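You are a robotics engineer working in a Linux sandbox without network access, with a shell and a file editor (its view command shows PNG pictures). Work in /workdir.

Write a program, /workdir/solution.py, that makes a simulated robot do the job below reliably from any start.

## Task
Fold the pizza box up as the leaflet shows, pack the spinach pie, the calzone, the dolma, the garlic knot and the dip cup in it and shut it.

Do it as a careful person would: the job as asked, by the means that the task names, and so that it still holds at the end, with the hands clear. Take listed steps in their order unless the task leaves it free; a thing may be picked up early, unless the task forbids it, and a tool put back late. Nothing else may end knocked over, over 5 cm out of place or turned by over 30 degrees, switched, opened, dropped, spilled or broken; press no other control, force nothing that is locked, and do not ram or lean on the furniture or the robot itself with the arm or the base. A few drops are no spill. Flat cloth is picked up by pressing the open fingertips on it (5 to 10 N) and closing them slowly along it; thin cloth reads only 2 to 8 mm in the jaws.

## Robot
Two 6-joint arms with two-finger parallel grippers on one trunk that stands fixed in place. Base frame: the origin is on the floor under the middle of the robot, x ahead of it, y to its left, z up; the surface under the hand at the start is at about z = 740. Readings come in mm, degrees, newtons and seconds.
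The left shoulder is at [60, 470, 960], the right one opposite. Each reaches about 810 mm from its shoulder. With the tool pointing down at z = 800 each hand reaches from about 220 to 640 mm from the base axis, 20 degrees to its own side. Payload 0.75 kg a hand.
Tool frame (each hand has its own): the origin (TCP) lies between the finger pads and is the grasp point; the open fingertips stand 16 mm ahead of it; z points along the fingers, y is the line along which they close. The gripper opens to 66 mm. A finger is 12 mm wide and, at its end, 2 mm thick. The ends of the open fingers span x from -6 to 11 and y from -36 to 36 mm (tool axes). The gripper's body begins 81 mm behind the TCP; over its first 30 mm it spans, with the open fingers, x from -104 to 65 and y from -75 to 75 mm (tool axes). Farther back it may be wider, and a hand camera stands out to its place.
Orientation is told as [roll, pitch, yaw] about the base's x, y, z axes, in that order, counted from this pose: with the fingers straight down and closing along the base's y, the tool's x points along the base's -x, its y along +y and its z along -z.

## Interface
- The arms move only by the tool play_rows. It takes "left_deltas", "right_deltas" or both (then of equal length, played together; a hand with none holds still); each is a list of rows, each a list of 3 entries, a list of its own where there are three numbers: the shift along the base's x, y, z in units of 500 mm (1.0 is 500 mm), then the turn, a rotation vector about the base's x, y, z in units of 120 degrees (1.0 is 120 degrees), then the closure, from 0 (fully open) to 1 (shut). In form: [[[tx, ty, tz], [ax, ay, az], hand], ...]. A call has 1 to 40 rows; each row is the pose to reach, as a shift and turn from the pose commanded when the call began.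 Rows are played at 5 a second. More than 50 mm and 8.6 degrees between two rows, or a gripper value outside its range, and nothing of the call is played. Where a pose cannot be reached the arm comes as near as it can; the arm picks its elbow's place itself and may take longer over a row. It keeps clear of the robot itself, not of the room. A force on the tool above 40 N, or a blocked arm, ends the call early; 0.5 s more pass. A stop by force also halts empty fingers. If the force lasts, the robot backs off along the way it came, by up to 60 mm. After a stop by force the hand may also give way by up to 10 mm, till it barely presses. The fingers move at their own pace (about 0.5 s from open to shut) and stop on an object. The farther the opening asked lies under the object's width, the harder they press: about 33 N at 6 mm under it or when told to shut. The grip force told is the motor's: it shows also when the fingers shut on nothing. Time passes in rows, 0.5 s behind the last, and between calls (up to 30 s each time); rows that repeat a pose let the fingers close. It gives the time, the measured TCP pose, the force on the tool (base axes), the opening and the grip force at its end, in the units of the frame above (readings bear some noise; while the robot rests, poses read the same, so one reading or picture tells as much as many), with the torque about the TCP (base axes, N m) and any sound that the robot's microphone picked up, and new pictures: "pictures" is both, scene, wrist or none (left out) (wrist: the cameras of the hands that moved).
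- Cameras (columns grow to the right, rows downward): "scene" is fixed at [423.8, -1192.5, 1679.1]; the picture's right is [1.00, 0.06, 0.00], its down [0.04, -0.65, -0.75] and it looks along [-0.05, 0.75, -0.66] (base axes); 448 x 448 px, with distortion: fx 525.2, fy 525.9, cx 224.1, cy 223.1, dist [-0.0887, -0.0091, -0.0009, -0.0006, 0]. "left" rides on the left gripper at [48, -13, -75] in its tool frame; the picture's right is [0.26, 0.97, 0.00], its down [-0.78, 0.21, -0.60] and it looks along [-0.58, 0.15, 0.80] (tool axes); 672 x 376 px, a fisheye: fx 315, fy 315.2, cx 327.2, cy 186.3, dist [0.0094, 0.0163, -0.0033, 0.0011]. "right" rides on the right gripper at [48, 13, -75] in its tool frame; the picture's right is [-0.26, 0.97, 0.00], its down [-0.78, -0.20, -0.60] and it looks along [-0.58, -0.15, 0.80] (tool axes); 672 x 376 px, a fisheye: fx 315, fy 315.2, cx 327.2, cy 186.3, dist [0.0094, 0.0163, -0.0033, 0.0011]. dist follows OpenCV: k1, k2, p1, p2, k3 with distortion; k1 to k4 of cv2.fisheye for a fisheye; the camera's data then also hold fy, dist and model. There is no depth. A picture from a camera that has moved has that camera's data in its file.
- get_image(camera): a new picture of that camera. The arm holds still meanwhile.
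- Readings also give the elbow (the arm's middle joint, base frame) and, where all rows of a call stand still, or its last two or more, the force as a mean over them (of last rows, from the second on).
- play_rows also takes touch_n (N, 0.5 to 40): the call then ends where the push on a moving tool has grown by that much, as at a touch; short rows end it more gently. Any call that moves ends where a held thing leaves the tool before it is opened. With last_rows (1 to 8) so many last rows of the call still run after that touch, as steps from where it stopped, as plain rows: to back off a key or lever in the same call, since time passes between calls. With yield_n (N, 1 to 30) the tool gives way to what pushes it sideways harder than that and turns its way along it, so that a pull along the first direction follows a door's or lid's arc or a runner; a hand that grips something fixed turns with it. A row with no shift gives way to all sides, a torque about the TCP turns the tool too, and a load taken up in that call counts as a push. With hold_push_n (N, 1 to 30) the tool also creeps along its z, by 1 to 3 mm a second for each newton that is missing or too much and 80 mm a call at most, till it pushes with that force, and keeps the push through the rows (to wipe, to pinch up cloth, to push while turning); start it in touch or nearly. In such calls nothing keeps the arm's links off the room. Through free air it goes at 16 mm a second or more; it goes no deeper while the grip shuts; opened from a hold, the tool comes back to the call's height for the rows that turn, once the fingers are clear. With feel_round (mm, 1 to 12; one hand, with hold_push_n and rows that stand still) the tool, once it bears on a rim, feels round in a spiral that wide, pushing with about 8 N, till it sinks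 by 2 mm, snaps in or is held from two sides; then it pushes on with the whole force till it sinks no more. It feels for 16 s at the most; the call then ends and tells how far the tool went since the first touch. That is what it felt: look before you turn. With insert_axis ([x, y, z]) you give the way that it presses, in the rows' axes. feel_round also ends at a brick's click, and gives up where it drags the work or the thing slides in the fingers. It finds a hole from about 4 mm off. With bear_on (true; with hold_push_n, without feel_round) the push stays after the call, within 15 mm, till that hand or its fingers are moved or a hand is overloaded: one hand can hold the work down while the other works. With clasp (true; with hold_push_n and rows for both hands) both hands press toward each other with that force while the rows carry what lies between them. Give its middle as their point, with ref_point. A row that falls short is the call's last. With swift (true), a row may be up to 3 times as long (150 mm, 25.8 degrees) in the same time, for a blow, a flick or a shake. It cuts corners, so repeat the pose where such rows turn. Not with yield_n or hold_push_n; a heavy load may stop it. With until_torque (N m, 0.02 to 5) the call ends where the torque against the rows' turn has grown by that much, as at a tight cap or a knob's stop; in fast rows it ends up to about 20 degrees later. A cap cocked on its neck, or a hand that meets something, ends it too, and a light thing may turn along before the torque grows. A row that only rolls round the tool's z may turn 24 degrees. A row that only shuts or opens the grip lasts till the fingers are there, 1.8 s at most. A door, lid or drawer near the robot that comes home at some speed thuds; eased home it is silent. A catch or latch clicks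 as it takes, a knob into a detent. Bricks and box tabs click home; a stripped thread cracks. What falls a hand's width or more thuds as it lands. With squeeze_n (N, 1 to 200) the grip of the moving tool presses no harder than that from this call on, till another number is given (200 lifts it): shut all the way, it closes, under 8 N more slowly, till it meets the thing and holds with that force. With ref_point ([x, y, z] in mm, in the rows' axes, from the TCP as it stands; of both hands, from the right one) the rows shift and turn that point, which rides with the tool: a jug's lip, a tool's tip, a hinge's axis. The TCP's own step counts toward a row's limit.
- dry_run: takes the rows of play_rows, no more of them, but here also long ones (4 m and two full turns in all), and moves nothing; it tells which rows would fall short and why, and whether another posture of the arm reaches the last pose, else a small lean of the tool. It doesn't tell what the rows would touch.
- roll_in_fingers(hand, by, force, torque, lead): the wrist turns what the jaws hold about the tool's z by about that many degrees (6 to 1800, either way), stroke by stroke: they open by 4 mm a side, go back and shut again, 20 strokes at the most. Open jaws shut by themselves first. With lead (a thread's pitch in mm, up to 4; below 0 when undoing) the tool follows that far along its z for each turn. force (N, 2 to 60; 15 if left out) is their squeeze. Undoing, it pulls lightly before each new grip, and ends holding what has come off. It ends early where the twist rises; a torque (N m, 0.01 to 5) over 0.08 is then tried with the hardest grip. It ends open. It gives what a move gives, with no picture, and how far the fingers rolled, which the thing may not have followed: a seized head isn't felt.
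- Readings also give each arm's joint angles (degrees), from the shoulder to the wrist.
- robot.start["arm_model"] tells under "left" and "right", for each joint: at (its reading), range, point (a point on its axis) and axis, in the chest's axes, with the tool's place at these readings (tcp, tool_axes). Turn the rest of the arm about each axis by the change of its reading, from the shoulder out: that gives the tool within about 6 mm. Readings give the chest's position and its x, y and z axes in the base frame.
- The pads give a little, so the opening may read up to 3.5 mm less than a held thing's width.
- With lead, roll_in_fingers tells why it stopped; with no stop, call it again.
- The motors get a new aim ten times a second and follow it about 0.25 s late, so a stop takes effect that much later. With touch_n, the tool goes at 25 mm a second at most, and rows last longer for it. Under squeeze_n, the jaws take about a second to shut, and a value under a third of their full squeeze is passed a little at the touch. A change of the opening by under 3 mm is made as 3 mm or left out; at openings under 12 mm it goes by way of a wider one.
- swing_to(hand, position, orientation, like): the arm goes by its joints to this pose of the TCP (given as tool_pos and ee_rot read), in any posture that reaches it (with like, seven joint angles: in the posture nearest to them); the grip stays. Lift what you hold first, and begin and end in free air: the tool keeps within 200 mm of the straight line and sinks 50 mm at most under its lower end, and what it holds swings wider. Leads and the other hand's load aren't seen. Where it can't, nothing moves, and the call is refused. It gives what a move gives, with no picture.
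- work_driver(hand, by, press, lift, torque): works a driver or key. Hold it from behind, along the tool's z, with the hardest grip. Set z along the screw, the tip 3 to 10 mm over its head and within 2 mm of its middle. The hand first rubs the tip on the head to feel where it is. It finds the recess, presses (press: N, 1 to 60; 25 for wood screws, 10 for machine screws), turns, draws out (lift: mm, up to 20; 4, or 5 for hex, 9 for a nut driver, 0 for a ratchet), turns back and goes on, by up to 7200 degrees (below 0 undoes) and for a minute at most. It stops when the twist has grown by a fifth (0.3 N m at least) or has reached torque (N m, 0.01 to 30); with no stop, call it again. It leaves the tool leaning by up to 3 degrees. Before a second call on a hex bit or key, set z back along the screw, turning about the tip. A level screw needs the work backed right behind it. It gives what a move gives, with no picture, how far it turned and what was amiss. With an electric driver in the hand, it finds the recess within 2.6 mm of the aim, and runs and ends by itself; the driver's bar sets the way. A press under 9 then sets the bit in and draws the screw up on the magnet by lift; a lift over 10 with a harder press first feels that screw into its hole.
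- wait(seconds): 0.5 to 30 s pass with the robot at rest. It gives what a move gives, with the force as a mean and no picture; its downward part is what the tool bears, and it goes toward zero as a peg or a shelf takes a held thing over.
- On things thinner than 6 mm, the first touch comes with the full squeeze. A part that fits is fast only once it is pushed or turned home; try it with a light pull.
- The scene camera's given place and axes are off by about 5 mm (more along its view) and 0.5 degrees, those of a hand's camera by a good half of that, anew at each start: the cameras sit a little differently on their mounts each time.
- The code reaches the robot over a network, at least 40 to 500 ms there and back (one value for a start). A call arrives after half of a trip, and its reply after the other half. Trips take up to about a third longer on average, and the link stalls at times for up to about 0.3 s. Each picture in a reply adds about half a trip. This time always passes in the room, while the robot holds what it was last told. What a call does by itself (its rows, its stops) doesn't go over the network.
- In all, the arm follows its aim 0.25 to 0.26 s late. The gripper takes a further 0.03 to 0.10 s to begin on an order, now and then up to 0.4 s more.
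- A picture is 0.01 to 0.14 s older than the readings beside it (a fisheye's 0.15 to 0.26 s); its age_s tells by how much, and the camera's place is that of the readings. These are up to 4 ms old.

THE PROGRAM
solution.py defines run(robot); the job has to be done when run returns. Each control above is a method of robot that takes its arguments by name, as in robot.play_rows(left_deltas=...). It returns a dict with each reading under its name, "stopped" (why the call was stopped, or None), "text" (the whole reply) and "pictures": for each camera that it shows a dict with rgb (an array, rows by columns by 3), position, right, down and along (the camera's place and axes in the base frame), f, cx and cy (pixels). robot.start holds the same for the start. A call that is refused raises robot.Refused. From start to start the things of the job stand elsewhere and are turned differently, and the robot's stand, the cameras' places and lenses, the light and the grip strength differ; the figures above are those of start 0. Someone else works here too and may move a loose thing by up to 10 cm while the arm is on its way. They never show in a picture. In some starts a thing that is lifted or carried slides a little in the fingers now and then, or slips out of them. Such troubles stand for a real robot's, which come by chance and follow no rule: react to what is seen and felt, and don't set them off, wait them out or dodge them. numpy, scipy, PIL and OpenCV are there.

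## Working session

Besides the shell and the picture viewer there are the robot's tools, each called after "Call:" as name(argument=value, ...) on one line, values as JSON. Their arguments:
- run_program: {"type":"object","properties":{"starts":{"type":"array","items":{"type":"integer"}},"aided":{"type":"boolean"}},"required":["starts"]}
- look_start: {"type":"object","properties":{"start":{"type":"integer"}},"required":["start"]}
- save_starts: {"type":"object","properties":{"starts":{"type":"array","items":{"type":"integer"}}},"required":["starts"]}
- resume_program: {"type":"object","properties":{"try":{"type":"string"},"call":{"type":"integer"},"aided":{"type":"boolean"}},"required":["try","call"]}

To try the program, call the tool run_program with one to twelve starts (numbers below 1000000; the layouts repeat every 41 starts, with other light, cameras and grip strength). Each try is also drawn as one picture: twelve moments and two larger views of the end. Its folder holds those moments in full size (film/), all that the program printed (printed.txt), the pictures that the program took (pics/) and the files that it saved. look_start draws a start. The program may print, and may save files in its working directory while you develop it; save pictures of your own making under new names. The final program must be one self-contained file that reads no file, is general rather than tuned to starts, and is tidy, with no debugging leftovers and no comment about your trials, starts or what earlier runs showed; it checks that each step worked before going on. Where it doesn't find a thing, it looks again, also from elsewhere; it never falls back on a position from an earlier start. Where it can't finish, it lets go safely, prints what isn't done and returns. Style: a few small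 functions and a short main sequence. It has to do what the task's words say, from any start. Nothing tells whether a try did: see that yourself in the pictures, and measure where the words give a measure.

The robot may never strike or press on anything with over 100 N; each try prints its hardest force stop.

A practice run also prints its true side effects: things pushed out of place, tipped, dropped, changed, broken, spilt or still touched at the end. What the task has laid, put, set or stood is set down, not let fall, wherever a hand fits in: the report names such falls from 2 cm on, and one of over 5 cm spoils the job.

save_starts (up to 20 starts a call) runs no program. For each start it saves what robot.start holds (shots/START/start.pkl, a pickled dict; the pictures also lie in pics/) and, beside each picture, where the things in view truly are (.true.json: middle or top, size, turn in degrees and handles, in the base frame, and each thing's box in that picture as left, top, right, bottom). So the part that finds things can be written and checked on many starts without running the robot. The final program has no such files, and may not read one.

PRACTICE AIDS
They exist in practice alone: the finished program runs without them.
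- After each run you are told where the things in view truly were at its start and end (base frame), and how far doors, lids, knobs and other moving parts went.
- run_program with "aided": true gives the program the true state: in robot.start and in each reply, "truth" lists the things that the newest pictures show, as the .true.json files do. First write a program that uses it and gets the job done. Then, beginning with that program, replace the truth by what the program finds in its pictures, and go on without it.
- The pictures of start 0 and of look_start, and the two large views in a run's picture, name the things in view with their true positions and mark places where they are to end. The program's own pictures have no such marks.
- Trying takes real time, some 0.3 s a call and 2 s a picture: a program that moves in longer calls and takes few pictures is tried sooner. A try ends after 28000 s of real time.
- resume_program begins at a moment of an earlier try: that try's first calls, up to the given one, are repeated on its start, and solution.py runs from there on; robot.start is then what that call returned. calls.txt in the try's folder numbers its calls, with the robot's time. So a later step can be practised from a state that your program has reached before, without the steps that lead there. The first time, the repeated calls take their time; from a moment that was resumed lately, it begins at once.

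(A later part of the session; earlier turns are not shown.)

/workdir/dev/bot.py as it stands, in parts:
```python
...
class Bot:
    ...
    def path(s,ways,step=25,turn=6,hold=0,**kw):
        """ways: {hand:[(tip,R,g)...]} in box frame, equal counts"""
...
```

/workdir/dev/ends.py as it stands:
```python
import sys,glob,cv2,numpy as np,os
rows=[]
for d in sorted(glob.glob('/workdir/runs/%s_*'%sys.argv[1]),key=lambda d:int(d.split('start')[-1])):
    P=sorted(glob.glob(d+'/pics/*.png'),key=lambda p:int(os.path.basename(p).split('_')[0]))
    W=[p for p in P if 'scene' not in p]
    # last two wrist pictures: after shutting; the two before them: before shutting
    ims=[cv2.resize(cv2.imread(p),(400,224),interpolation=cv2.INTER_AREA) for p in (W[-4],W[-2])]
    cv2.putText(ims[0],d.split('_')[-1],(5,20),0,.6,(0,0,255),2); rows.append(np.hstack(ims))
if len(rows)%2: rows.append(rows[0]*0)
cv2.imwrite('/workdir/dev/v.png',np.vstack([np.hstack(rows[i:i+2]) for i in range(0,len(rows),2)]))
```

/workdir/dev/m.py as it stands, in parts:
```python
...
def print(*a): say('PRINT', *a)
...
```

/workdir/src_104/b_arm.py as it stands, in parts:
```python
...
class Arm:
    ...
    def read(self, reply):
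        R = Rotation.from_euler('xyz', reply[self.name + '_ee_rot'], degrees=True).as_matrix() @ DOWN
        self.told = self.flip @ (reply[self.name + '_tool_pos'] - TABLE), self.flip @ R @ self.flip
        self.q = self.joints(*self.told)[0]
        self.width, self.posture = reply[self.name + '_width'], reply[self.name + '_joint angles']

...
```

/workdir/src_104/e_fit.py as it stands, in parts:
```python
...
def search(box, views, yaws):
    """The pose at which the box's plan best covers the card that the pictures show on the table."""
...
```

```bash
cd /workdir; cat src/k_shut.py; python3 dev/ends.py 107
```

```text
# ---------------------------------------------------------------- shutting

def toward_back(angle):
    return np.array([0, -cos_sin(angle)[0], cos_sin(angle)[1]])


def on_lid(wall, lid, r):
    """The point of the lid that is r from its crease, at these angles of back wall and lid."""
    return np.array([0, -96.7, 1.5]) + 49 * toward_back(wall) + r * toward_back(wall + lid)


def behind_lid(wall, lid, r, lean, force, forward=0):
    """The shut fingertips against the lid's outer face."""
    normal = toward_back(wall + lid + 90)
    return Way(on_lid(wall, lid, r) - 3 * normal, hand(0, 0, lean), 0, force * normal + forward * Y)


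def raise_lid(hands, arm, flap):
    """Lift the lid by its flap till it stays up far enough for the fingers to get under it."""
    def pinch(total, opening):
        c, s = cos_sin(total)
        force = min(total / 14, 1) * (3 * np.array([0, -c, s]) + 1.6 * np.array([0, s, c]))
        tip = on_lid(.5 * total, .5 * total, 183) + 10 * toward_back(total + flap)
        return Way(tip, hand(0, 0, flap - 90 + total), opening, force)

    start, end = pinch(0, 36), pinch(18, 0)._replace(force=NONE)
    hands.travel(arm, start._replace(tip=start.tip - 45 * start.R[:, 2]))
    hands.move(arm, start, step=10)
    hands.move(arm, pinch(0, 0), hold=4, squeeze_n=15)
    hands.move(arm, *[pinch(total, 0) for total in (10, 20, 30, 40, 52)], hold=1)
    hands.wait(10)
    hands.move(arm, pinch(40, 0), pinch(28, 0), end, *[end._replace(opening=33)] * 3,
               Way(end.tip - 50 * end.R[:, 2], end.R), squeeze_n=200)


def swing_lid_over(hands, arm, holder):
    """Stand the back wall up by pushing close to the lid's crease, then bend the lid over the box."""
    R = hand(0, 0, -48)
    hands.travel(arm, Way([0, -375, 60], R, 0), height=150)
    hands.move(arm, Way([0, -365, 14], R), Way([0, -306, 14], R), step=12)
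    hands.move_against(arm, holder, *[behind_lid(*row) for row in (
        (3, 14, 152, -62, 1), (10, 20, 150, -72, 1.5), (22, 26, 150, -74, 1.7), (33, 30, 145, -74, 1.7),
        (33, 30, 60, -74, 2.5), (22, 42, 38, -71, 3.5), (45, 42, 38, -68, 4), (70, 42, 38, -65, 4.5),
        (90, 42, 38, -60, 6))], step=10, hold=1)
    hands.wait(12)
    hands.move_against(arm, holder, *[behind_lid(*row) for row in (
        (90, 52, 70, -55, 4), (90, 60, 95, -50, 3), (90, 64, 112, -48, 2.5), (90, 62, 110, -48, 2))], step=8, hold=1)


def tuck_flap(hands, arm, presser):
    """Push the flap back and let it slide down the fingers, which reach in over the front wall like a shoehorn."""
    def both(y, z, lean, push, lid, press, forward=0):
        hands.move_both({arm: [Way([0, y, z], hand(0, 0, lean), 0, -push * Y)],
                         presser: [behind_lid(90, lid, 110, -48, press, forward)]}, step=4, hold=1)

    both(122, 80, 25, 0, 70, 2.5)
    both(108, 70, 25, 1, 70, 3)
    both(97, 62, 25, 2.5, 70, 3.5, 1)
    both(87, 55, 24, 3, 70, 4, 1.5)
    both(80, 48, 23, 3, 70, 4, 1.5)
    both(80, 48, 23, 3, 77, 7, 1.5)
    both(80, 48, 30, 2.5, 83, 9, 1)
    both(80, 48, 33, 2, 86, 11, 1)
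    both(88, 58, 33, 0, 88, 12, 1)
    both(105, 75, 33, 0, 90, 13, 1)


def press_lid(hands, presser):
    hands.wait(15)
    tip, Q = hands.goal(presser)[:2]
    hands.move(presser, Way(tip, Q), Way(tip + 10 * Z, Q), Way(tip + 40 * Z, Q), Way(tip + [0, -150, 100], Q))


def lid_angle(job):
    return job.box.angle['back wall'] + job.box.angle['lid']


def shut(job):
    bring(job, CENTRAL, ROUGHLY)
    hands, front, rear = job.hands, job.front, job.rear
    grip = Way(np.array([-45, 93.2, 36]), hand(0, -50, 0))
    pinch_wall(job, hands, front, grip)
    hands.move(front, grip._replace(force=-8 * Z), hold=1)
    if lid_angle(job) < 15:
        raise_lid(hands, rear, min(job.box.angle['flap'], 63))
    job.box.angle.update({'back wall': 90, 'lid': 90, 'flap': 87})
    swing_lid_over(hands, rear, front)
    away = grip.tip - 40 * grip.R[:, 2]
    hands.move(front, grip, *[grip._replace(opening=20)] * 3, Way(away, grip.R), Way(away + 60 * Y, grip.R),
               Way([-40, 220, 110], hand(0, -10, 0)), Way([0, 190, 110], hand(0, 10, 25)),
               Way([0, 150, 100], hand(0, 0, 25), 0))
    tuck_flap(hands, front, rear)
    press_lid(hands, rear)
```

View /workdir/dev/v.png

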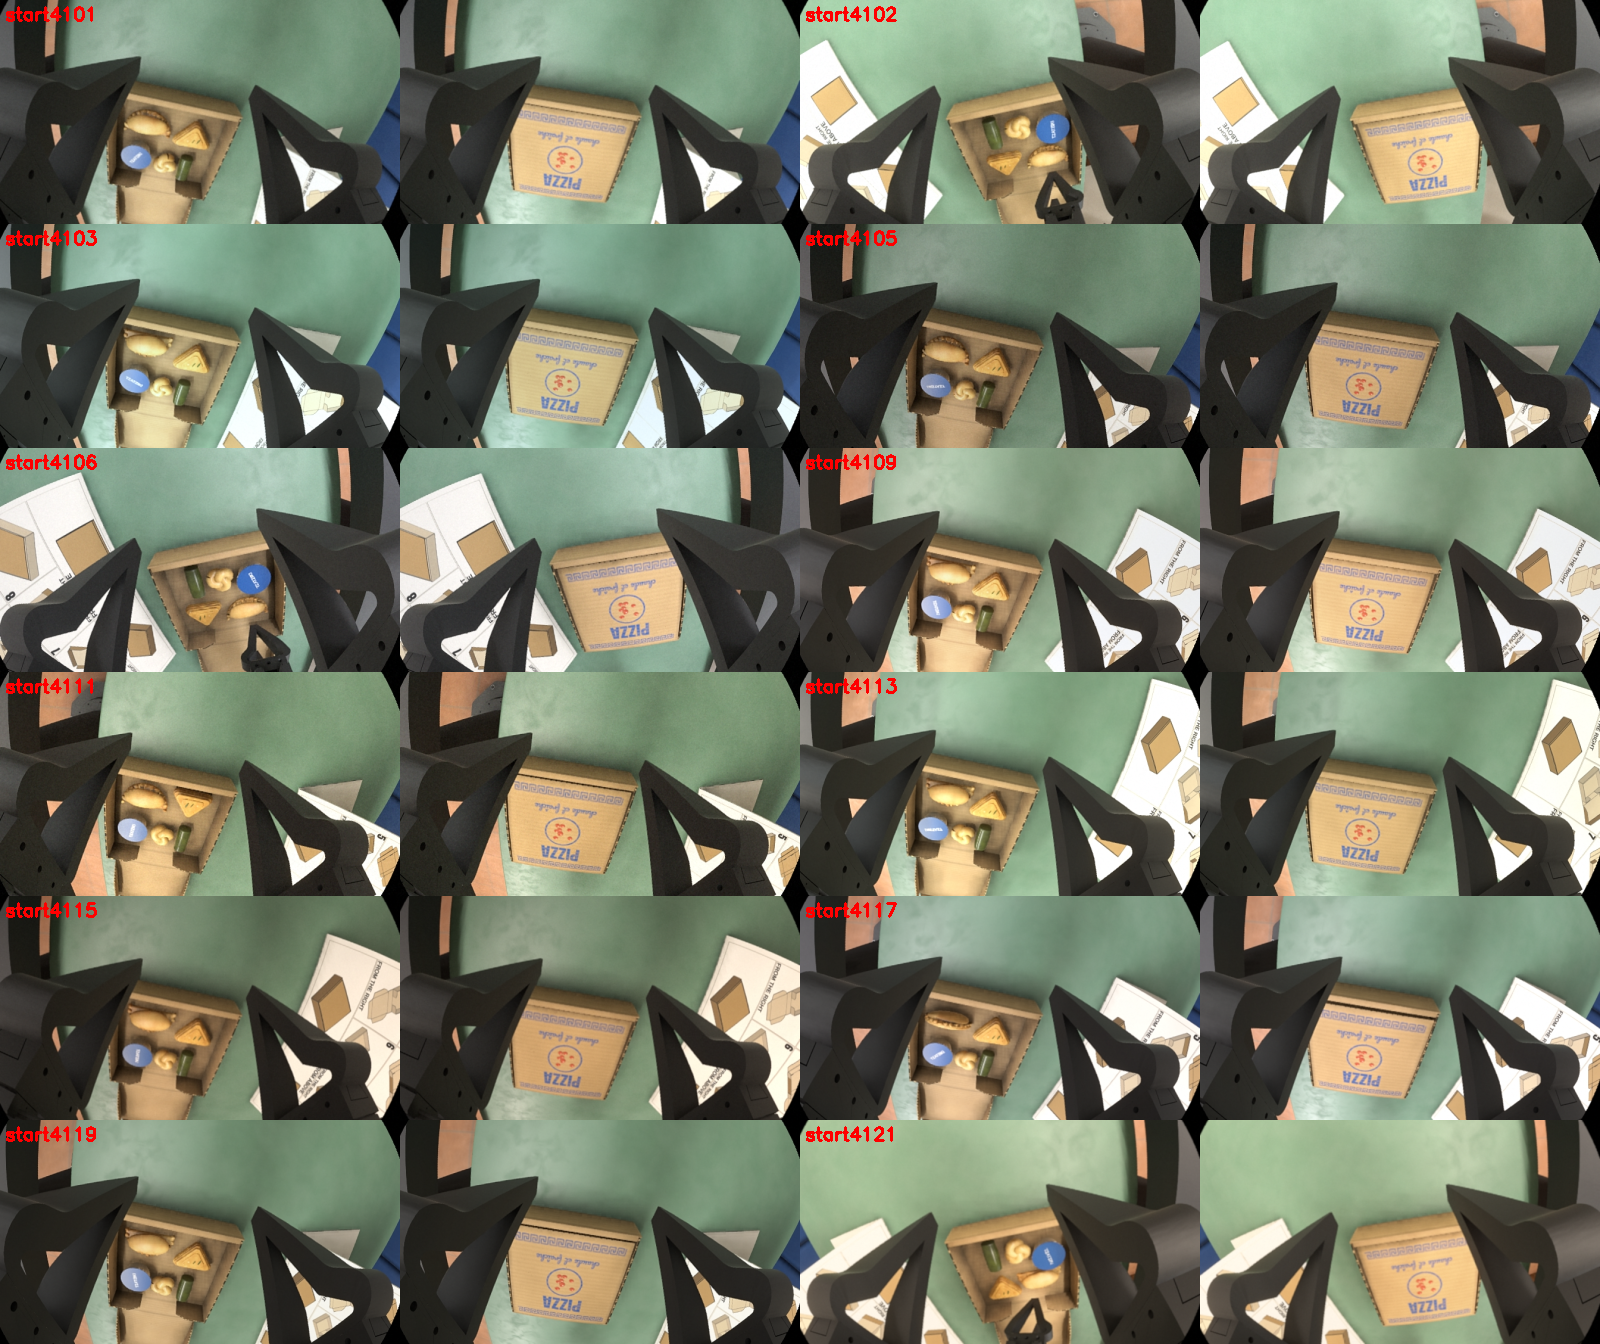

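```bash
cd /workdir; cat src/i_food.py; sed -n 1,24p src/e_food.py
```

```text
# ---------------------------------------------------------------- moving the foods

SQUEEZE = 4    # soft food keeps a dent from about 7 N on
THINNEST = 13    # what the jaws read at the least on a food, should that stand on edge
CARRY = 72    # how high a food is lifted: over the walls, even if it has slid down in the fingers
# Where each food goes in the box (x, y, yaw), in the order of packing; here y is always toward the robot's left.
SLOTS = {'dolma': (50, -38, 90), 'dip cup': (-47, -32, 0), 'garlic knot': (9, -38, 0),
         'spinach pie': (42, 37, 0), 'calzone': (-35, 38, 0)}
# How far the hand may lean along its jaws and across them, the most upright first.
LEANS = sorted(product((0, 10, -10, 20, -20, 30, -30), (0, 6, -6, 12, -12)), key=lambda a: abs(a[0]) + 4 * abs(a[1]))
Target = namedtuple('Target', 'cost pose z')
Transfer = namedtuple('Transfer', 'cost arm pick put target')


def packed(job, name):
    return name not in job.fallen and in_box(job.box, name, job.foods[name], 4)


def box_targets(job, name):
    """Places in the box, the nearer to the food's own slot the better."""
    x, y, yaw = SLOTS[name]
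    slot, (origin, axes) = np.array([x, y * job.mirror - 1, 0]), job.box.frame()
    fine, coarse = (grid(steps, steps).reshape(-1, 3) for steps in (range(-6, 7, 3), range(-64, 65, 8)))
    targets = [Target(np.linalg.norm(spot - slot) + 20 * (twist % 180 > 0),
                      np.r_[(origin + axes @ spot)[:2], job.box.pose[2] + yaw + twist], 4)
               for spot in [*(slot + fine), *coarse] for twist in (0, 90, 180, 270)]
    return [target for target in targets if in_box(job.box, name, target.pose)]


def table_targets(job, name, busy):
    """Places on the table outside the busy area, the nearer to the food and to easy reach the better."""
    spare = cv2.distanceTransform(np.uint8(job.ground & ~busy), cv2.DIST_L2, 5) * MAP_STEP
    size = np.linalg.norm(footprint(name, NONE), axis=1).max()
    spots = MAP[::4, ::4][(spare > size + 12)[::4, ::4]]
    return [Target(np.linalg.norm(spot[:2] - job.foods[name][:2]) / 20 + abs(spot[0] - 400) / 12 + abs(spot[1]) / 20,
                   np.r_[spot[:2], yaw], 1) for spot in spots if 260 < spot[0] < 600 for yaw in (0, 90, 180, 270)]


def plan_transfer(job, name, targets, margin):
    """The best arm, grip and target for a food: upright, within reach, and with `margin` mm round food and fingers."""
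    kind, pose, room = KINDS[name], job.foods[name], Room(job, name)
    floor, best = 3 * in_box(job.box, name, pose, 20), Transfer(np.inf, *[None] * 4)
    corners = footprint(name, NONE)
    outline = np.vstack([*np.linspace(corners, np.roll(corners, 1, 0), 6), NONE])

    def tight(points, wanted):
        clear = room.around(points)
        return np.inf if clear < 1 else 3 * max(wanted - clear, 0)

    def grip(place, z, R, gap):
        return Way(np.array([*place[:2], z + kind.level]) + kind.depth * R[:, 2], R, min(kind.width + gap, OPEN))

    def reaches(arm, way):
        return all(arm.solve(way.tip + rise * Z, way.R)[1] > 2 for rise in (0, CARRY + 4))

    targets = [t._replace(cost=t.cost + tight(outline @ turn(t.pose[2] * Z).T + [*t.pose[:2], 10], margin))
               for t in targets]
    targets = sorted((t for t in targets if t.cost < np.inf), key=lambda t: t.cost)
    round_food = len(kind.turns) == 1
    twists = range(0, 360, 30) if round_food else (0, 180)
    for (lean, tilt), twist, arm in product(LEANS, twists, job.arms):
        cost, R = abs(lean) / 2 + 2 * abs(tilt), hand(0, lean, tilt)
        pick = grip(pose, floor, turn((pose[2] + twist) * Z) @ R, 18)
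        if not targets or cost + targets[0].cost >= best.cost or not reaches(arm, pick):
            continue
        if any(bar[:2] == (name, arm) and angle_between(bar[2], pick.R) < 15 for bar in job.barred):
            continue
        if room.around(hand_points(pick)) < 3:
            pick = pick._replace(opening=kind.width + 9)
            cost += 10
        cost += tight(hand_points(pick), 8) + abs(arm.solve(*pick[:2])[0][5]) / 100
        for target in targets[:400]:
            if cost + target.cost >= best.cost:
                break
            put = grip(target.pose, target.z, turn((target.pose[2] + twist * (not round_food)) * Z) @ R, 8)
            total = cost + target.cost + tight(hand_points(put), margin)
            if total < best.cost and reaches(arm, put):
                best = Transfer(total, arm, pick, put, target)
    return best if best.arm else None


def look_closely(job, name, arm, way):
    """Look at a food from a waypoint just above it; tells how far it is from where it was thought to be."""
    way = way._replace(R=job.table.leaned(arm, way.tip, way.R))
    view = View(job.table.travel(arm, way, height=CARRY + 10, hold=2, pictures='wrist')['pictures'][arm.name], arm)
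    before, others = job.foods[name], {other: pose for other, pose in job.foods.items() if other != name}
    pose, score = examine(name, [view], job.box, others, before, 20)
    if score < FAINT:
        job.seek_foods([name])
        return np.inf
    job.foods[name] = pose
    return np.linalg.norm(pose[:2] - before[:2])


def drawn_back(way):
    return Way(way.tip - 75 * way.R[:, 2], way.R, OPEN)


def approach(job, name, targets, margin):
    """Bring a hand over a food, planning anew while that is not where it was seen last. None if no grip will do."""
    looked = None
    for _ in range(10):
        plan = plan_transfer(job, name, targets, margin)
        if plan is None:
            return None
        if plan.arm is looked:
            if look_closely(job, name, plan.arm, plan.pick._replace(tip=plan.pick.tip + 32 * Z)) < 7:
                return plan
            looked = None
        else:
            job.stand(job.table, next(arm for arm in job.arms if arm is not plan.arm), ASIDE)
            looked = plan.arm if look_closely(job, name, plan.arm, drawn_back(plan.pick)) < 12 else None
    raise Trouble(f'the {name} is not where it was seen')


def carry(job, name, plan):
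    """Take a food, set it down at its target and let go; tells whether it stayed in the fingers all the way."""
    hands, arm, pick, put = job.table, plan.arm, plan.pick, plan.put

    def holding():
        return THINNEST < gripped < KINDS[name].width + 10 and arm.width > gripped - 9

    def release(way):
        hands.move(arm, way._replace(opening=max(way.opening, arm.width + 8)), hold=3, squeeze_n=200)
        hands.move(arm, above(way, CARRY), step=15)

    job.confirm_box()
    hands.move(arm, pick, step=8, hold=2)
    if arm.adrift:
        job.barred.append((name, arm, pick.R))
        return False
    hands.move(arm, pick._replace(opening=0), hold=8, squeeze_n=SQUEEZE)
    gripped = arm.width
    if not holding():
        release(pick)
        return False
    try:
        hands.move(arm, above(pick, 10), above(pick, CARRY), step=10, carrying=True)
        hands.travel(arm, *[above(put, rise) for rise in (CARRY, CARRY, 60, 48, 36, 28)], height=CARRY, carrying=True)
        job.confirm_box()
        hands.move(arm, above(put, 0), step=5, hold=2, carrying=True)
    except Trouble:
        if holding():
            hands.travel(arm, above(pick, 15), height=CARRY + 10)
            hands.move(arm, above(pick, 0), step=5, hold=2)
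            release(pick)
            raise
    if not holding():
        hands.move(arm, hands.goal(arm)._replace(opening=put.opening), squeeze_n=200)
        job.fallen.add(name)
        return False
    release(put)
    job.foods[name] = plan.target.pose
    job.fallen.discard(name)
    return True


def move_food(job, name, targets, margin):
    """Bring a food to the best of the targets, and see where it has ended up. False if none can be reached."""
    plan = approach(job, name, targets, margin)
    if plan and carry(job, name, plan):
        look_closely(job, name, plan.arm, drawn_back(plan.put))
    elif plan:
        job.seek_foods([name])
    return plan is not None


def set_aside(job, name):
    return move_food(job, name, table_targets(job, name, busy_area(job)), 20)


def draw_out(job, name):
    """Draw a food that lies too close to something into the open, with the shut fingertips resting lightly on it."""
    hands, room, spot = job.table, Room(job, name), np.r_[job.foods[name][:2], 0]
    path = max((np.linspace(spot, spot + 40 * turn(angle * Z)[0], 9) for angle in range(0, 360, 20)),
               key=lambda path: sum(room.around(point[None]) for point in path))
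    arm, other = job.arms if spot[1] > 0 else job.arms[::-1]
    R = hands.leaned(arm, spot + 55 * Z, hand(-90 * arm.side))
    job.stand(hands, other, ASIDE)
    hands.travel(arm, Way(spot + 62 * Z, R, 0))
    loads = []
    for z in range(58, 14, -1):
        loads.append(hands.move(arm, Way(spot + z * Z, R), hold=2)[arm.name + '_wrist_force'][2])
        if loads[-1] > np.median(loads) + 2.5:
            break
    hands.move(arm, *[Way(point + z * Z, R) for point in path], hold=2)
    hands.move(arm, above(hands.goal(arm), 50))


def pack(job, name):
    """Put a food in the box, by way of the table if no grip serves both ends."""
    bring(job, CENTRAL, ROUGHLY)
    if move_food(job, name, box_targets(job, name), 5) or set_aside(job, name):
        return
    if name in job.drawn and in_box(job.box, name, job.foods[name], 4):
        job.fallen.discard(name)    # no hand fits in, so it stays as it lies
    else:
        job.drawn.add(name)
        draw_out(job, name)
        job.seek_foods([name])


def busy_area(job):
    """The part of the table that the box crosses on its way to the work places, and that the hands need there."""
    areas, box = [np.array([(170, -325, 0), (560, -325, 0), (560, 390, 0), (170, 390, 0)])], deepcopy(job.box)
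    for box.pose in np.linspace(job.box.pose, pose_at(job, OUTER), 12):
        areas += box.faces()
    return cv2.dilate(charted(areas), np.ones((5, 5))) > 0


def in_the_way(job):
    busy = busy_area(job)
    return [name for name, pose in job.foods.items()
            if not packed(job, name) and sample(busy, on_map(footprint(name, pose))).any()]


def clear_table(job):
    """Set the foods that lie in the way aside."""
    for _ in range(10):
        names = sorted(in_the_way(job), key=lambda name: -abs(job.foods[name][1]))
        if not any(set_aside(job, name) for name in names):
            return


# ---------------------------------------------------------------- the foods

def ring(a, b, z, y=0):
    return [(a * c, y + b * s, z) for c, s in zip(*cos_sin(np.arange(0, 360, 20)))]


def both_halves(z, *half):
    return [(s * x, y, z) for x, y in half for s in (1, -1)]


# shape: points whose hull shows in that colour, with the jaws closing along y; level: the height at which it
# is gripped, `depth` behind the fingertips; turns: the yaws at which it looks and grips differently.
Kind = namedtuple('Kind', 'colour shape width level depth turns')
PIE = (32, -20), (29, -23), (3, 22)
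KINDS = {
    'spinach pie': Kind('dough', both_halves(0, *PIE) + both_halves(17, *PIE) + both_halves(22, (24, -18), (2, 15)),
                        46, 11, 7, range(0, 360, 5)),
    'calzone': Kind('dough', both_halves(3, (39, -21), (37, -5), (28, 10), (15, 18), (0, 20)) + ring(33, 17, 13, -3)
                    + ring(18, 9, 22, -3), 41, 11, 7, range(0, 360, 5)),
    'dolma': Kind('leaf', both_halves(10, (27, -12), (29, 0), (27, 12)) + both_halves(1, (26, -6), (26, 6))
                  + both_halves(20, (26, -6), (26, 6)), 24, 11, 7, range(0, 180, 5)),
    'garlic knot': Kind('dough', ring(17, 17, 1) + ring(21, 21, 9) + ring(14, 14, 21), 41, 11, 7, [0]),
    'dip cup': Kind('blue', ring(27, 27, 24), 54, 22, 14, [0])}
LIKE, FAINT = .73, .5    # the scores from which a food counts as seen: anywhere; where it is expected or hard to see
```

```bash
cd /workdir; python3 - <<'E'
import glob,re,os
n=0;rows=[]
for d in sorted(glob.glob('runs/*_start*')):
    if not os.path.exists(d+'/out.txt'): continue
    L=open(d+'/out.txt').read().split('\n')
    if not L or not L[0].startswith(('2 anchor','1','2','3')) or 'DONE' not in L and not any('GAVE' in l for l in L): continue
    if not any('pack the' in l for l in L) or not any('near side' in l for l in L): continue
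    n+=1
    for i,l in enumerate(L):
        if 'CARRYFAIL' in l:
            name=l.split()[2]; st=L[i-1]; row=re.search(r'row (\d+)',st)
            nxt=next((m for m in L[i+1:] if ' see '+name in m),'')
            rows.append((d[5:],name,row and row[1], 'tilt '+nxt.split(']')[-1].strip()))
print(n); 
for r in rows: print(*r)
E
```

```text
74
065_start19 calzo 5 tilt 
065_start6 dip 4 tilt 
065_start6 dip 3 tilt 
065_start6 dip 3 tilt 
065_start6 dip 3 tilt 
065_start6 dip 3 tilt 
065_start7 spina None tilt 
067_start19 dolma 13 tilt 180
067_start4 calzo 10 tilt 
067_start7 calzo 6 tilt 
067_start7 calzo 40 tilt 
067_start9 dolma 12 tilt 
067_start9 dolma 6 tilt 
071_start20 calzo 6 tilt 
071_start24 spina None tilt 
071_start26 calzo 6 tilt 
071_start27 calzo 6 tilt 
074_start39 calzo 6 tilt 
080_start2 dolma 8 tilt 
080_start2 spina 1 tilt 
107_start4101 dolma 7 tilt 
107_start4117 calzo 8 tilt 
107_start4117 calzo 23 tilt 109
```

```bash
cd /workdir; grep -n "def scan_crease" -B32 -A24 src/e_fit.py; sed -n 1,50p src/d_box.py
```

```text
122-MAP_STEP = 4
123-MAP = grid(np.arange(0, 900, MAP_STEP), np.arange(-720, 720, MAP_STEP))
124-
125-
126-def on_map(points):
127-    return (points - MAP[0, 0])[:, 1::-1] / MAP_STEP
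128-
129-
130-def charted(outlines):
131-    """The cells of the map that lie within these outlines."""
132-    cells = np.zeros(MAP.shape[:2], np.uint8)
133-    for outline in outlines:
134-        cv2.fillPoly(cells, [np.int32(on_map(outline) + .5)], 1)
135-    return cells
136-
137-
138-def search(box, views, yaws):
139-    """The pose at which the box's plan best covers the card that the pictures show on the table."""
140-    seen = sum(sample(view.votes(), view.project(MAP)) for view in views) * np.float32(MAP[..., 0] > 150)
141-    size, best = 110, (-np.inf, None)
142-    seen = cv2.copyMakeBorder(np.tanh(seen / 2), *[size] * 4, cv2.BORDER_CONSTANT, value=0)
143-    for yaw in yaws:
144-        plan = np.zeros((2 * size + 1,) * 2, np.uint8)
145-        for face in box.faces((NONE, turn(yaw * Z))):
146-            cv2.fillPoly(plan, [np.int32(np.round(face[:, 1::-1] / MAP_STEP)) + size], 1)
147-        plan = np.float32(2. * plan - cv2.dilate(plan, cv2.getStructuringElement(cv2.MORPH_ELLIPSE, (17, 17))))
148-        _, score, _, (j, i) = cv2.minMaxLoc(cv2.matchTemplate(seen, plan, cv2.TM_CCORR))
149-        if score > best[0]:
150-            best = score, np.array([*MAP[i, j, :2], yaw])
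151-    return best[1]
152-
153-
154:def scan_crease(box, name, views):
155-    """Set a crease to the angle at which the box covers the most card and the least table."""
156-    votes, expected, scores = [view.votes() for view in views], box.angle[name], {}
157-    for angle in range(-60 if 'ear' in name.split() else 0, 141, 5):
158-        box.angle[name] = angle
159-        faces = box.faces()
160-        covered = sum((view.cover(faces) * vote).sum() for view, vote in zip(views, votes))
161-        scores[angle] = covered - 2 * abs(angle - expected)
162-    box.angle[name] = max(scores, key=scores.get)
163-
164-
165-def misfit(box, views):
166-    """The share of the box's place in the pictures at which the table shows instead."""
167-    faces = box.faces()
168-    masks = [cv2.erode(view.cover(faces), np.ones((5, 5))) > 0 for view in views]
169-    table, card = np.sum([(view.table[mask].sum(), view.card[mask].sum()) for view, mask in zip(views, masks)], axis=0)
170-    return table / (table + card + 100)
171-
172-
# ---------------------------------------------------------------- the box

Panel = namedtuple('Panel', 'parent hinge out rim along')


def panel(parent, out, corners):
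    """A panel of the flat blank. Its first corner lies on its crease; `out` points away from that."""
    corners = np.array([(x, y, 1.5) for x, y in corners])
    rim, along = [], []
    for a, b in zip(corners, np.roll(corners, -1, 0)):
        count = int(np.linalg.norm(b - a) / 6) + 1
        rim += list(np.linspace(a, b, count, endpoint=False))
        along += [NONE] + [unit(b - a)] * (count - 1)
    return Panel(parent, corners[0], out, np.array(rim), np.array(along))


def blank():
    def across(*half):
        return half + tuple((-x, y) for x, y in half[::-1])

    panels = {
        'floor': panel(None, X, across((91.5, -96.7), (91.5, 96.6))),
        'front wall': panel('floor', Y, across((91.5, 96.6), (91.5, 145.5))),
        'wall top': panel('front wall', Y, across((87.6, 145.5), (87.6, 152.3))),
        'inner wall': panel('wall top', Y, across((87.6, 152.3), (87.6, 198),
                                                  (67, 198), (64, 201), (34, 201), (31, 198))),
        'back wall': panel('floor', -Y, across((91.5, -96.7), (91.5, -145.7))),
        'lid': panel('back wall', -Y, across((87, -145.7), (87, -328.5))),
        'flap': panel('lid', -Y, across((84.3, -328.5), (74.3, -368.5)))}
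    for s, name in ((1, 'far'), (-1, 'near')):
        side = name + ' side'
        for part, parent, out, corners in (
                ('side', 'floor', s * X, ((91.5, -93.3), (140.7, -93.3), (140.7, 93.3), (91.5, 93.3))),
                ('front ear', side, Y, ((94, 93.3), (138.7, 93.3), (138.7, 136.5), (127.5, 151.6), (94, 151.6))),
                ('back ear', side, -Y, ((94, -93.3), (138.7, -93.3), (138.7, -133.5), (127.5, -148.6), (94, -148.6))),
                ('wing', 'lid', s * X, ((87, -147), (99.5, -156), (111.5, -168.3), (120.8, -183), (126.6, -198),
                                        (126.6, -304), (87, -323.5)))):
            panels[f'{name} {part}'] = panel(parent, out, [(s * x, y) for x, y in corners])
    return panels


PANELS = blank()
CREASES = list(PANELS)[1:]


class Box:
    """Where the box lies and how far each crease is folded."""

    def __init__(self, x=0., y=0., yaw=0.):
        self.pose = np.array([x, y, yaw], float)
```

```bash
cd /workdir && cmp solution.py final_104.py && echo same; wc -l solution.py; python3 -m py_compile solution.py && echo ok; grep -n -i -E "open\(|pickle|truth|start 0|trial|debug|TODO|imwrite|\.save" solution.py | head -30
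```

```text
same
1782 solution.py
ok
```

```bash
cd /workdir && sed -n 1,60p solution.py && echo ... && tail -120 solution.py && grep -n "#" solution.py | head -80
```

```text
"""Fold a pizza box from its flat blank, pack five things in it and shut it.

Units are mm, degrees and newtons. All is planned in the table frame: the base frame raised to the table top
and, where the blank's front points to the right, mirrored, so that the front always lies toward +y. The
"front" arm stands on that side, the "rear" arm on the lid's. The box frame has its origin in the middle of the
box's floor, x toward the side that is far from the robot and y toward the front wall.
"""
import re
from collections import namedtuple
from contextlib import suppress
from copy import deepcopy
from itertools import product

import cv2
import numpy as np
from scipy.optimize import linear_sum_assignment
from scipy.spatial.transform import Rotation

X, Y, Z = np.eye(3)
NONE = np.zeros(3)
TABLE = 740 * Z
DOWN = np.diag([-1., 1, -1])    # the tool's axes with the fingers down, closing along y
TIP = np.array([2.5, 0, 16])    # the middle between the fingertips, in the tool frame
OPEN = 66


class Trouble(Exception):
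    """A step cannot go on as planned."""


def unit(v):
    return v / (np.linalg.norm(v, axis=-1, keepdims=True) + 1e-12)


def cos_sin(angle):
    return np.cos(np.radians(angle)), np.sin(np.radians(angle))


def turn(rotvec):
    return cv2.Rodrigues(np.radians(rotvec, dtype=float))[0]


def rotvec(R):
    return Rotation.from_matrix(R).as_rotvec(degrees=True)


def angle_between(Q, R):
    return np.linalg.norm(rotvec(R @ Q.T))


def hand(yaw, lean_x=0, lean_y=0):
    """The tool pointing down, turned by yaw, its upper end then leaned toward +x and +y."""
    return turn([-lean_y, lean_x, 0]) @ turn(yaw * Z) @ DOWN


# ---------------------------------------------------------------- arms

UPPER_ARM, FOREARM, WRIST_TO_TCP = np.array([59.5, 0, 300]), 300, 199.7
GIVE = np.array([.8, .2, .28, .7, .35, 1.])    # how far each joint gives, degrees per N m

...

def press_lid(hands, presser):
    hands.wait(15)
    tip, Q = hands.goal(presser)[:2]
    hands.move(presser, Way(tip, Q), Way(tip + 10 * Z, Q), Way(tip + 40 * Z, Q), Way(tip + [0, -150, 100], Q))


def lid_angle(job):
    return job.box.angle['back wall'] + job.box.angle['lid']


def shut(job):
    bring(job, CENTRAL, ROUGHLY)
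    hands, front, rear = job.hands, job.front, job.rear
    grip = Way(np.array([-45, 93.2, 36]), hand(0, -50, 0))
    pinch_wall(job, hands, front, grip)
    hands.move(front, grip._replace(force=-8 * Z), hold=1)
    if lid_angle(job) < 15:
        raise_lid(hands, rear, min(job.box.angle['flap'], 63))
    job.box.angle.update({'back wall': 90, 'lid': 90, 'flap': 87})
    swing_lid_over(hands, rear, front)
    away = grip.tip - 40 * grip.R[:, 2]
    hands.move(front, grip, *[grip._replace(opening=20)] * 3, Way(away, grip.R), Way(away + 60 * Y, grip.R),
               Way([-40, 220, 110], hand(0, -10, 0)), Way([0, 190, 110], hand(0, 10, 25)),
               Way([0, 150, 100], hand(0, 0, 25), 0))
    tuck_flap(hands, front, rear)
    press_lid(hands, rear)


# ---------------------------------------------------------------- the job

# what: for the report; act: does it; done: tells whether it is done; moves: the creases that it may change.
Step = namedtuple('Step', 'what act done moves')


def stages():
    """The leaflet's steps in their order, in groups that are checked together."""
    def standing(name):
        return Step(f'fold the {name} up', lambda job: fold_up(job, name),
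                    lambda job: job.box.angle[name] >= FOLDS[name].least, [name, *ears_of(name)])

    def ear(name):
        return Step(f'fold the {name} in', lambda job: fold_ear(job, name),
                    lambda job: name in job.felt and job.box.angle[name] > 60, [name])

    def food(name):
        return Step(f'pack the {name}', lambda job: pack(job, name), lambda job: packed(job, name), [])

    return [[Step('bring the blank within reach', measure_arms, lambda job: job.measured, [])],
            [standing('near side'), standing('far side')],
            [ear('near back ear'), ear('far back ear'), ear('near front ear'), ear('far front ear')],
            [Step('roll the front wall in', fold_front, lambda job: job.felt.issuperset(FRONT), FRONT),
             Step('press the front wall home', press_front, lambda job: job.pressed, FRONT)],
            [standing('far wing'), standing('flap'), standing('near wing')],
            [food(name) for name in SLOTS],
            [Step('shut the lid', shut, lambda job: lid_angle(job) > 174, ['back wall', 'lid', 'flap'])]]


def measure_arms(job):
    """Lay the blank at the work place and look at it from the postures that the work needs."""
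    bring(job, OUTER)
    job.locate(poses=CLOSE, learn=True)
    job.measured = True


def attempt(job, step):
    """Do a step and look at what has come of it."""
    try:
        step.act(job)
    except Trouble as trouble:
        print(f'{step.what}: {trouble}')
        let_go(job)
    try:
        job.locate(step.moves)
    except Trouble:
        let_go(job)
        job.locate(step.moves)


def achieve(job, stage, tries=5):
    """Do the first step that is not done and look at the result, till all of the stage is done."""
    tried = []
    while step := next((step for step in stage if not step.done(job)), None):
        if tried.count(step) == tries:
            raise Trouble(f'could not {step.what} in {tries} tries')
        tried.append(step)
        attempt(job, step)


def let_go(job):
    """Open the fingers a little and draw both hands back along themselves."""
    for arm in job.arms:
        tip, R = arm.goal
        if tip[2] < 80:
            clear = job.table.held_back(arm, tip - 45 * R[:, 2], R, np.inf)
            with suppress(Trouble):
                job.table.move(arm, Way(tip, R, arm.width + 8), Way(tip, R), clear, step=8, squeeze_n=200)


def stand_clear(job):
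    try:
        let_go(job)
        for arm in job.arms:
            job.stand(job.table, arm, ASIDE)
    except (Trouble, job.robot.Refused) as trouble:
        print(f'The hands could not be drawn back fully: {trouble}.')


def run(robot):
    job, left = None, stages()
    try:
        job = survey(robot, robot.start)
        while left:
            achieve(job, left[0])
            del left[0]
    except (Trouble, robot.Refused) as trouble:
        print(f'Stopped: {trouble}.')
        print('Not done:', ', '.join(step.what for stage in left for step in stage if not (job and step.done(job))))
    if job:
        stand_clear(job)
22:DOWN = np.diag([-1., 1, -1])    # the tool's axes with the fingers down, closing along y
23:TIP = np.array([2.5, 0, 16])    # the middle between the fingertips, in the tool frame
56:# ---------------------------------------------------------------- arms
59:GIVE = np.array([.8, .2, .28, .7, .35, 1.])    # how far each joint gives, degrees per N m
65:    # Errors of the readings: joint zeros, shift of the base, joint flex under weight, camera's shift and turn.
164:# ---------------------------------------------------------------- pictures
181:        self.slip = np.zeros(6)    # what the carrier's errors leave unexplained in this one picture
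234:# ---------------------------------------------------------------- the box
493:# ---------------------------------------------------------------- the foods
503:# shape: points whose hull shows in that colour, with the jaws closing along y; level: the height at which it
504:# is gripped, `depth` behind the fingertips; turns: the yaws at which it looks and grips differently.
516:LIKE, FAINT = .73, .5    # the scores from which a food counts as seen: anywhere; where it is expected or hard to see
617:# ---------------------------------------------------------------- motion
619:# A waypoint: the fingertips' place, the tool's axes, the opening (None: as it is) and the force to push with.
674:        with suppress(self.robot.Refused):    # then it is tried again at the next halt
701:                for arm in self.arms:    # any stop resets the commands of both hands
791:# ---------------------------------------------------------------- looking
793:# Poses from which the front hand looks, as (x, y, z, yaw, lean toward x, lean toward y); the rear one mirrors them.
798:# These are counted from the middle of the blank.
805:WIDE, NARROW = (45, 35, 25, 16, 10, 6, 4, 3, 3), (20, 14, 9, 6, 4, 3, 3)    # how far edges are sought, round by round
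819:        self.bent = {}    # how far each crease has been bent at the most
820:        self.felt = set()    # creases that the fingers know to be folded
822:        self.fallen = set()    # foods that have slipped from the fingers and were not set down since
823:        self.drawn = set()    # foods that have been drawn aside to make room for a grip
824:        self.barred = []    # grips that an arm has fallen short of, as (food, arm, the tool's axes)
948:# ---------------------------------------------------------------- room for the hand
950:PLATFORM_X, PLATFORM_Z = 184, 114    # the robot's own stand reaches this far over the table
951:PEDESTAL = 122    # the radius kept free round each arm's foot
952:BANDS = (6, 27, 53, PLATFORM_Z, 170)    # heights from which on the room is charted
1003:# ---------------------------------------------------------------- moving the foods
1005:SQUEEZE = 4    # soft food keeps a dent from about 7 N on
1006:THINNEST = 13    # what the jaws read at the least on a food, should that stand on edge
1007:CARRY = 72    # how high a food is lifted: over the walls, even if it has slid down in the fingers
1008:# Where each food goes in the box (x, y, yaw), in the order of packing; here y is always toward the robot's left.
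1011:# How far the hand may lean along its jaws and across them, the most upright first.
1198:        job.fallen.discard(name)    # no hand fits in, so it stays as it lies
1227:# ---------------------------------------------------------------- sliding the box
1229:# Where the middle of the box is brought to, so that the arms reach the work. It stays `apron` from the table's near
1230:# edge, as a fingertip has to stand beside the panel that it lifts; further out, it goes `toward` the arm that holds it.
1234:CLOSELY, ROUGHLY = (7, 15, 2.5), (9, 20, 3.5)    # how near to such a place will do, in x, y and yaw
1235:LOST_MOTION = 8    # by this much the box stays behind the fingers that drag it
1326:# ---------------------------------------------------------------- folding
1328:# worker: 1 for the front arm; hold: where the other hand bears down (x, y, yaw, lean, opening); spot: where along
1329:# the crease it works; length: of the panel; moment (N mm) that bends the crease; push against the edge that lets
1330:# the finger lift it; uplift: the share of that push with which the finger is held up, as an arm sinks when it pushes
1331:# away from itself; bend: how far the panel is bent over so as to spring back to `rest`; least: the angle that will do.
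1340:SPRING_BACK = .65    # the share of a further bend that stays
1346:    RAISING = (0, 0, 6, 14, 23), (32, 38)    # the angles by which the edge is raised: as far as needed, and further
1351:        self.sideways = abs(self.out[0]) * self.fold.worker * Y    # along the crease, away from the other hand
1457:    job.box.angle.update(dict.fromkeys(ears_of(name), -35))    # bent over, a side pushes its ears outward
1597:# ---------------------------------------------------------------- shutting
1692:# ---------------------------------------------------------------- the job
1694:# what: for the report; act: does it; done: tells whether it is done; moves: the creases that it may change.
```

```bash
cd /workdir && ls -d */ | tail -20; ls runs 2>/dev/null | tail -8; cat src/[a-z]_*.py | cmp - solution.py && echo "src matches"
```

```text
__pycache__/
dev/
pics/
runs/
shots/
src/
src_065/
src_071/
src_074/
src_080/
src_081/
src_104/
start0/
107_start4106
107_start4109
107_start4111
107_start4113
107_start4115
107_start4117
107_start4119
107_start4121
src matches
```

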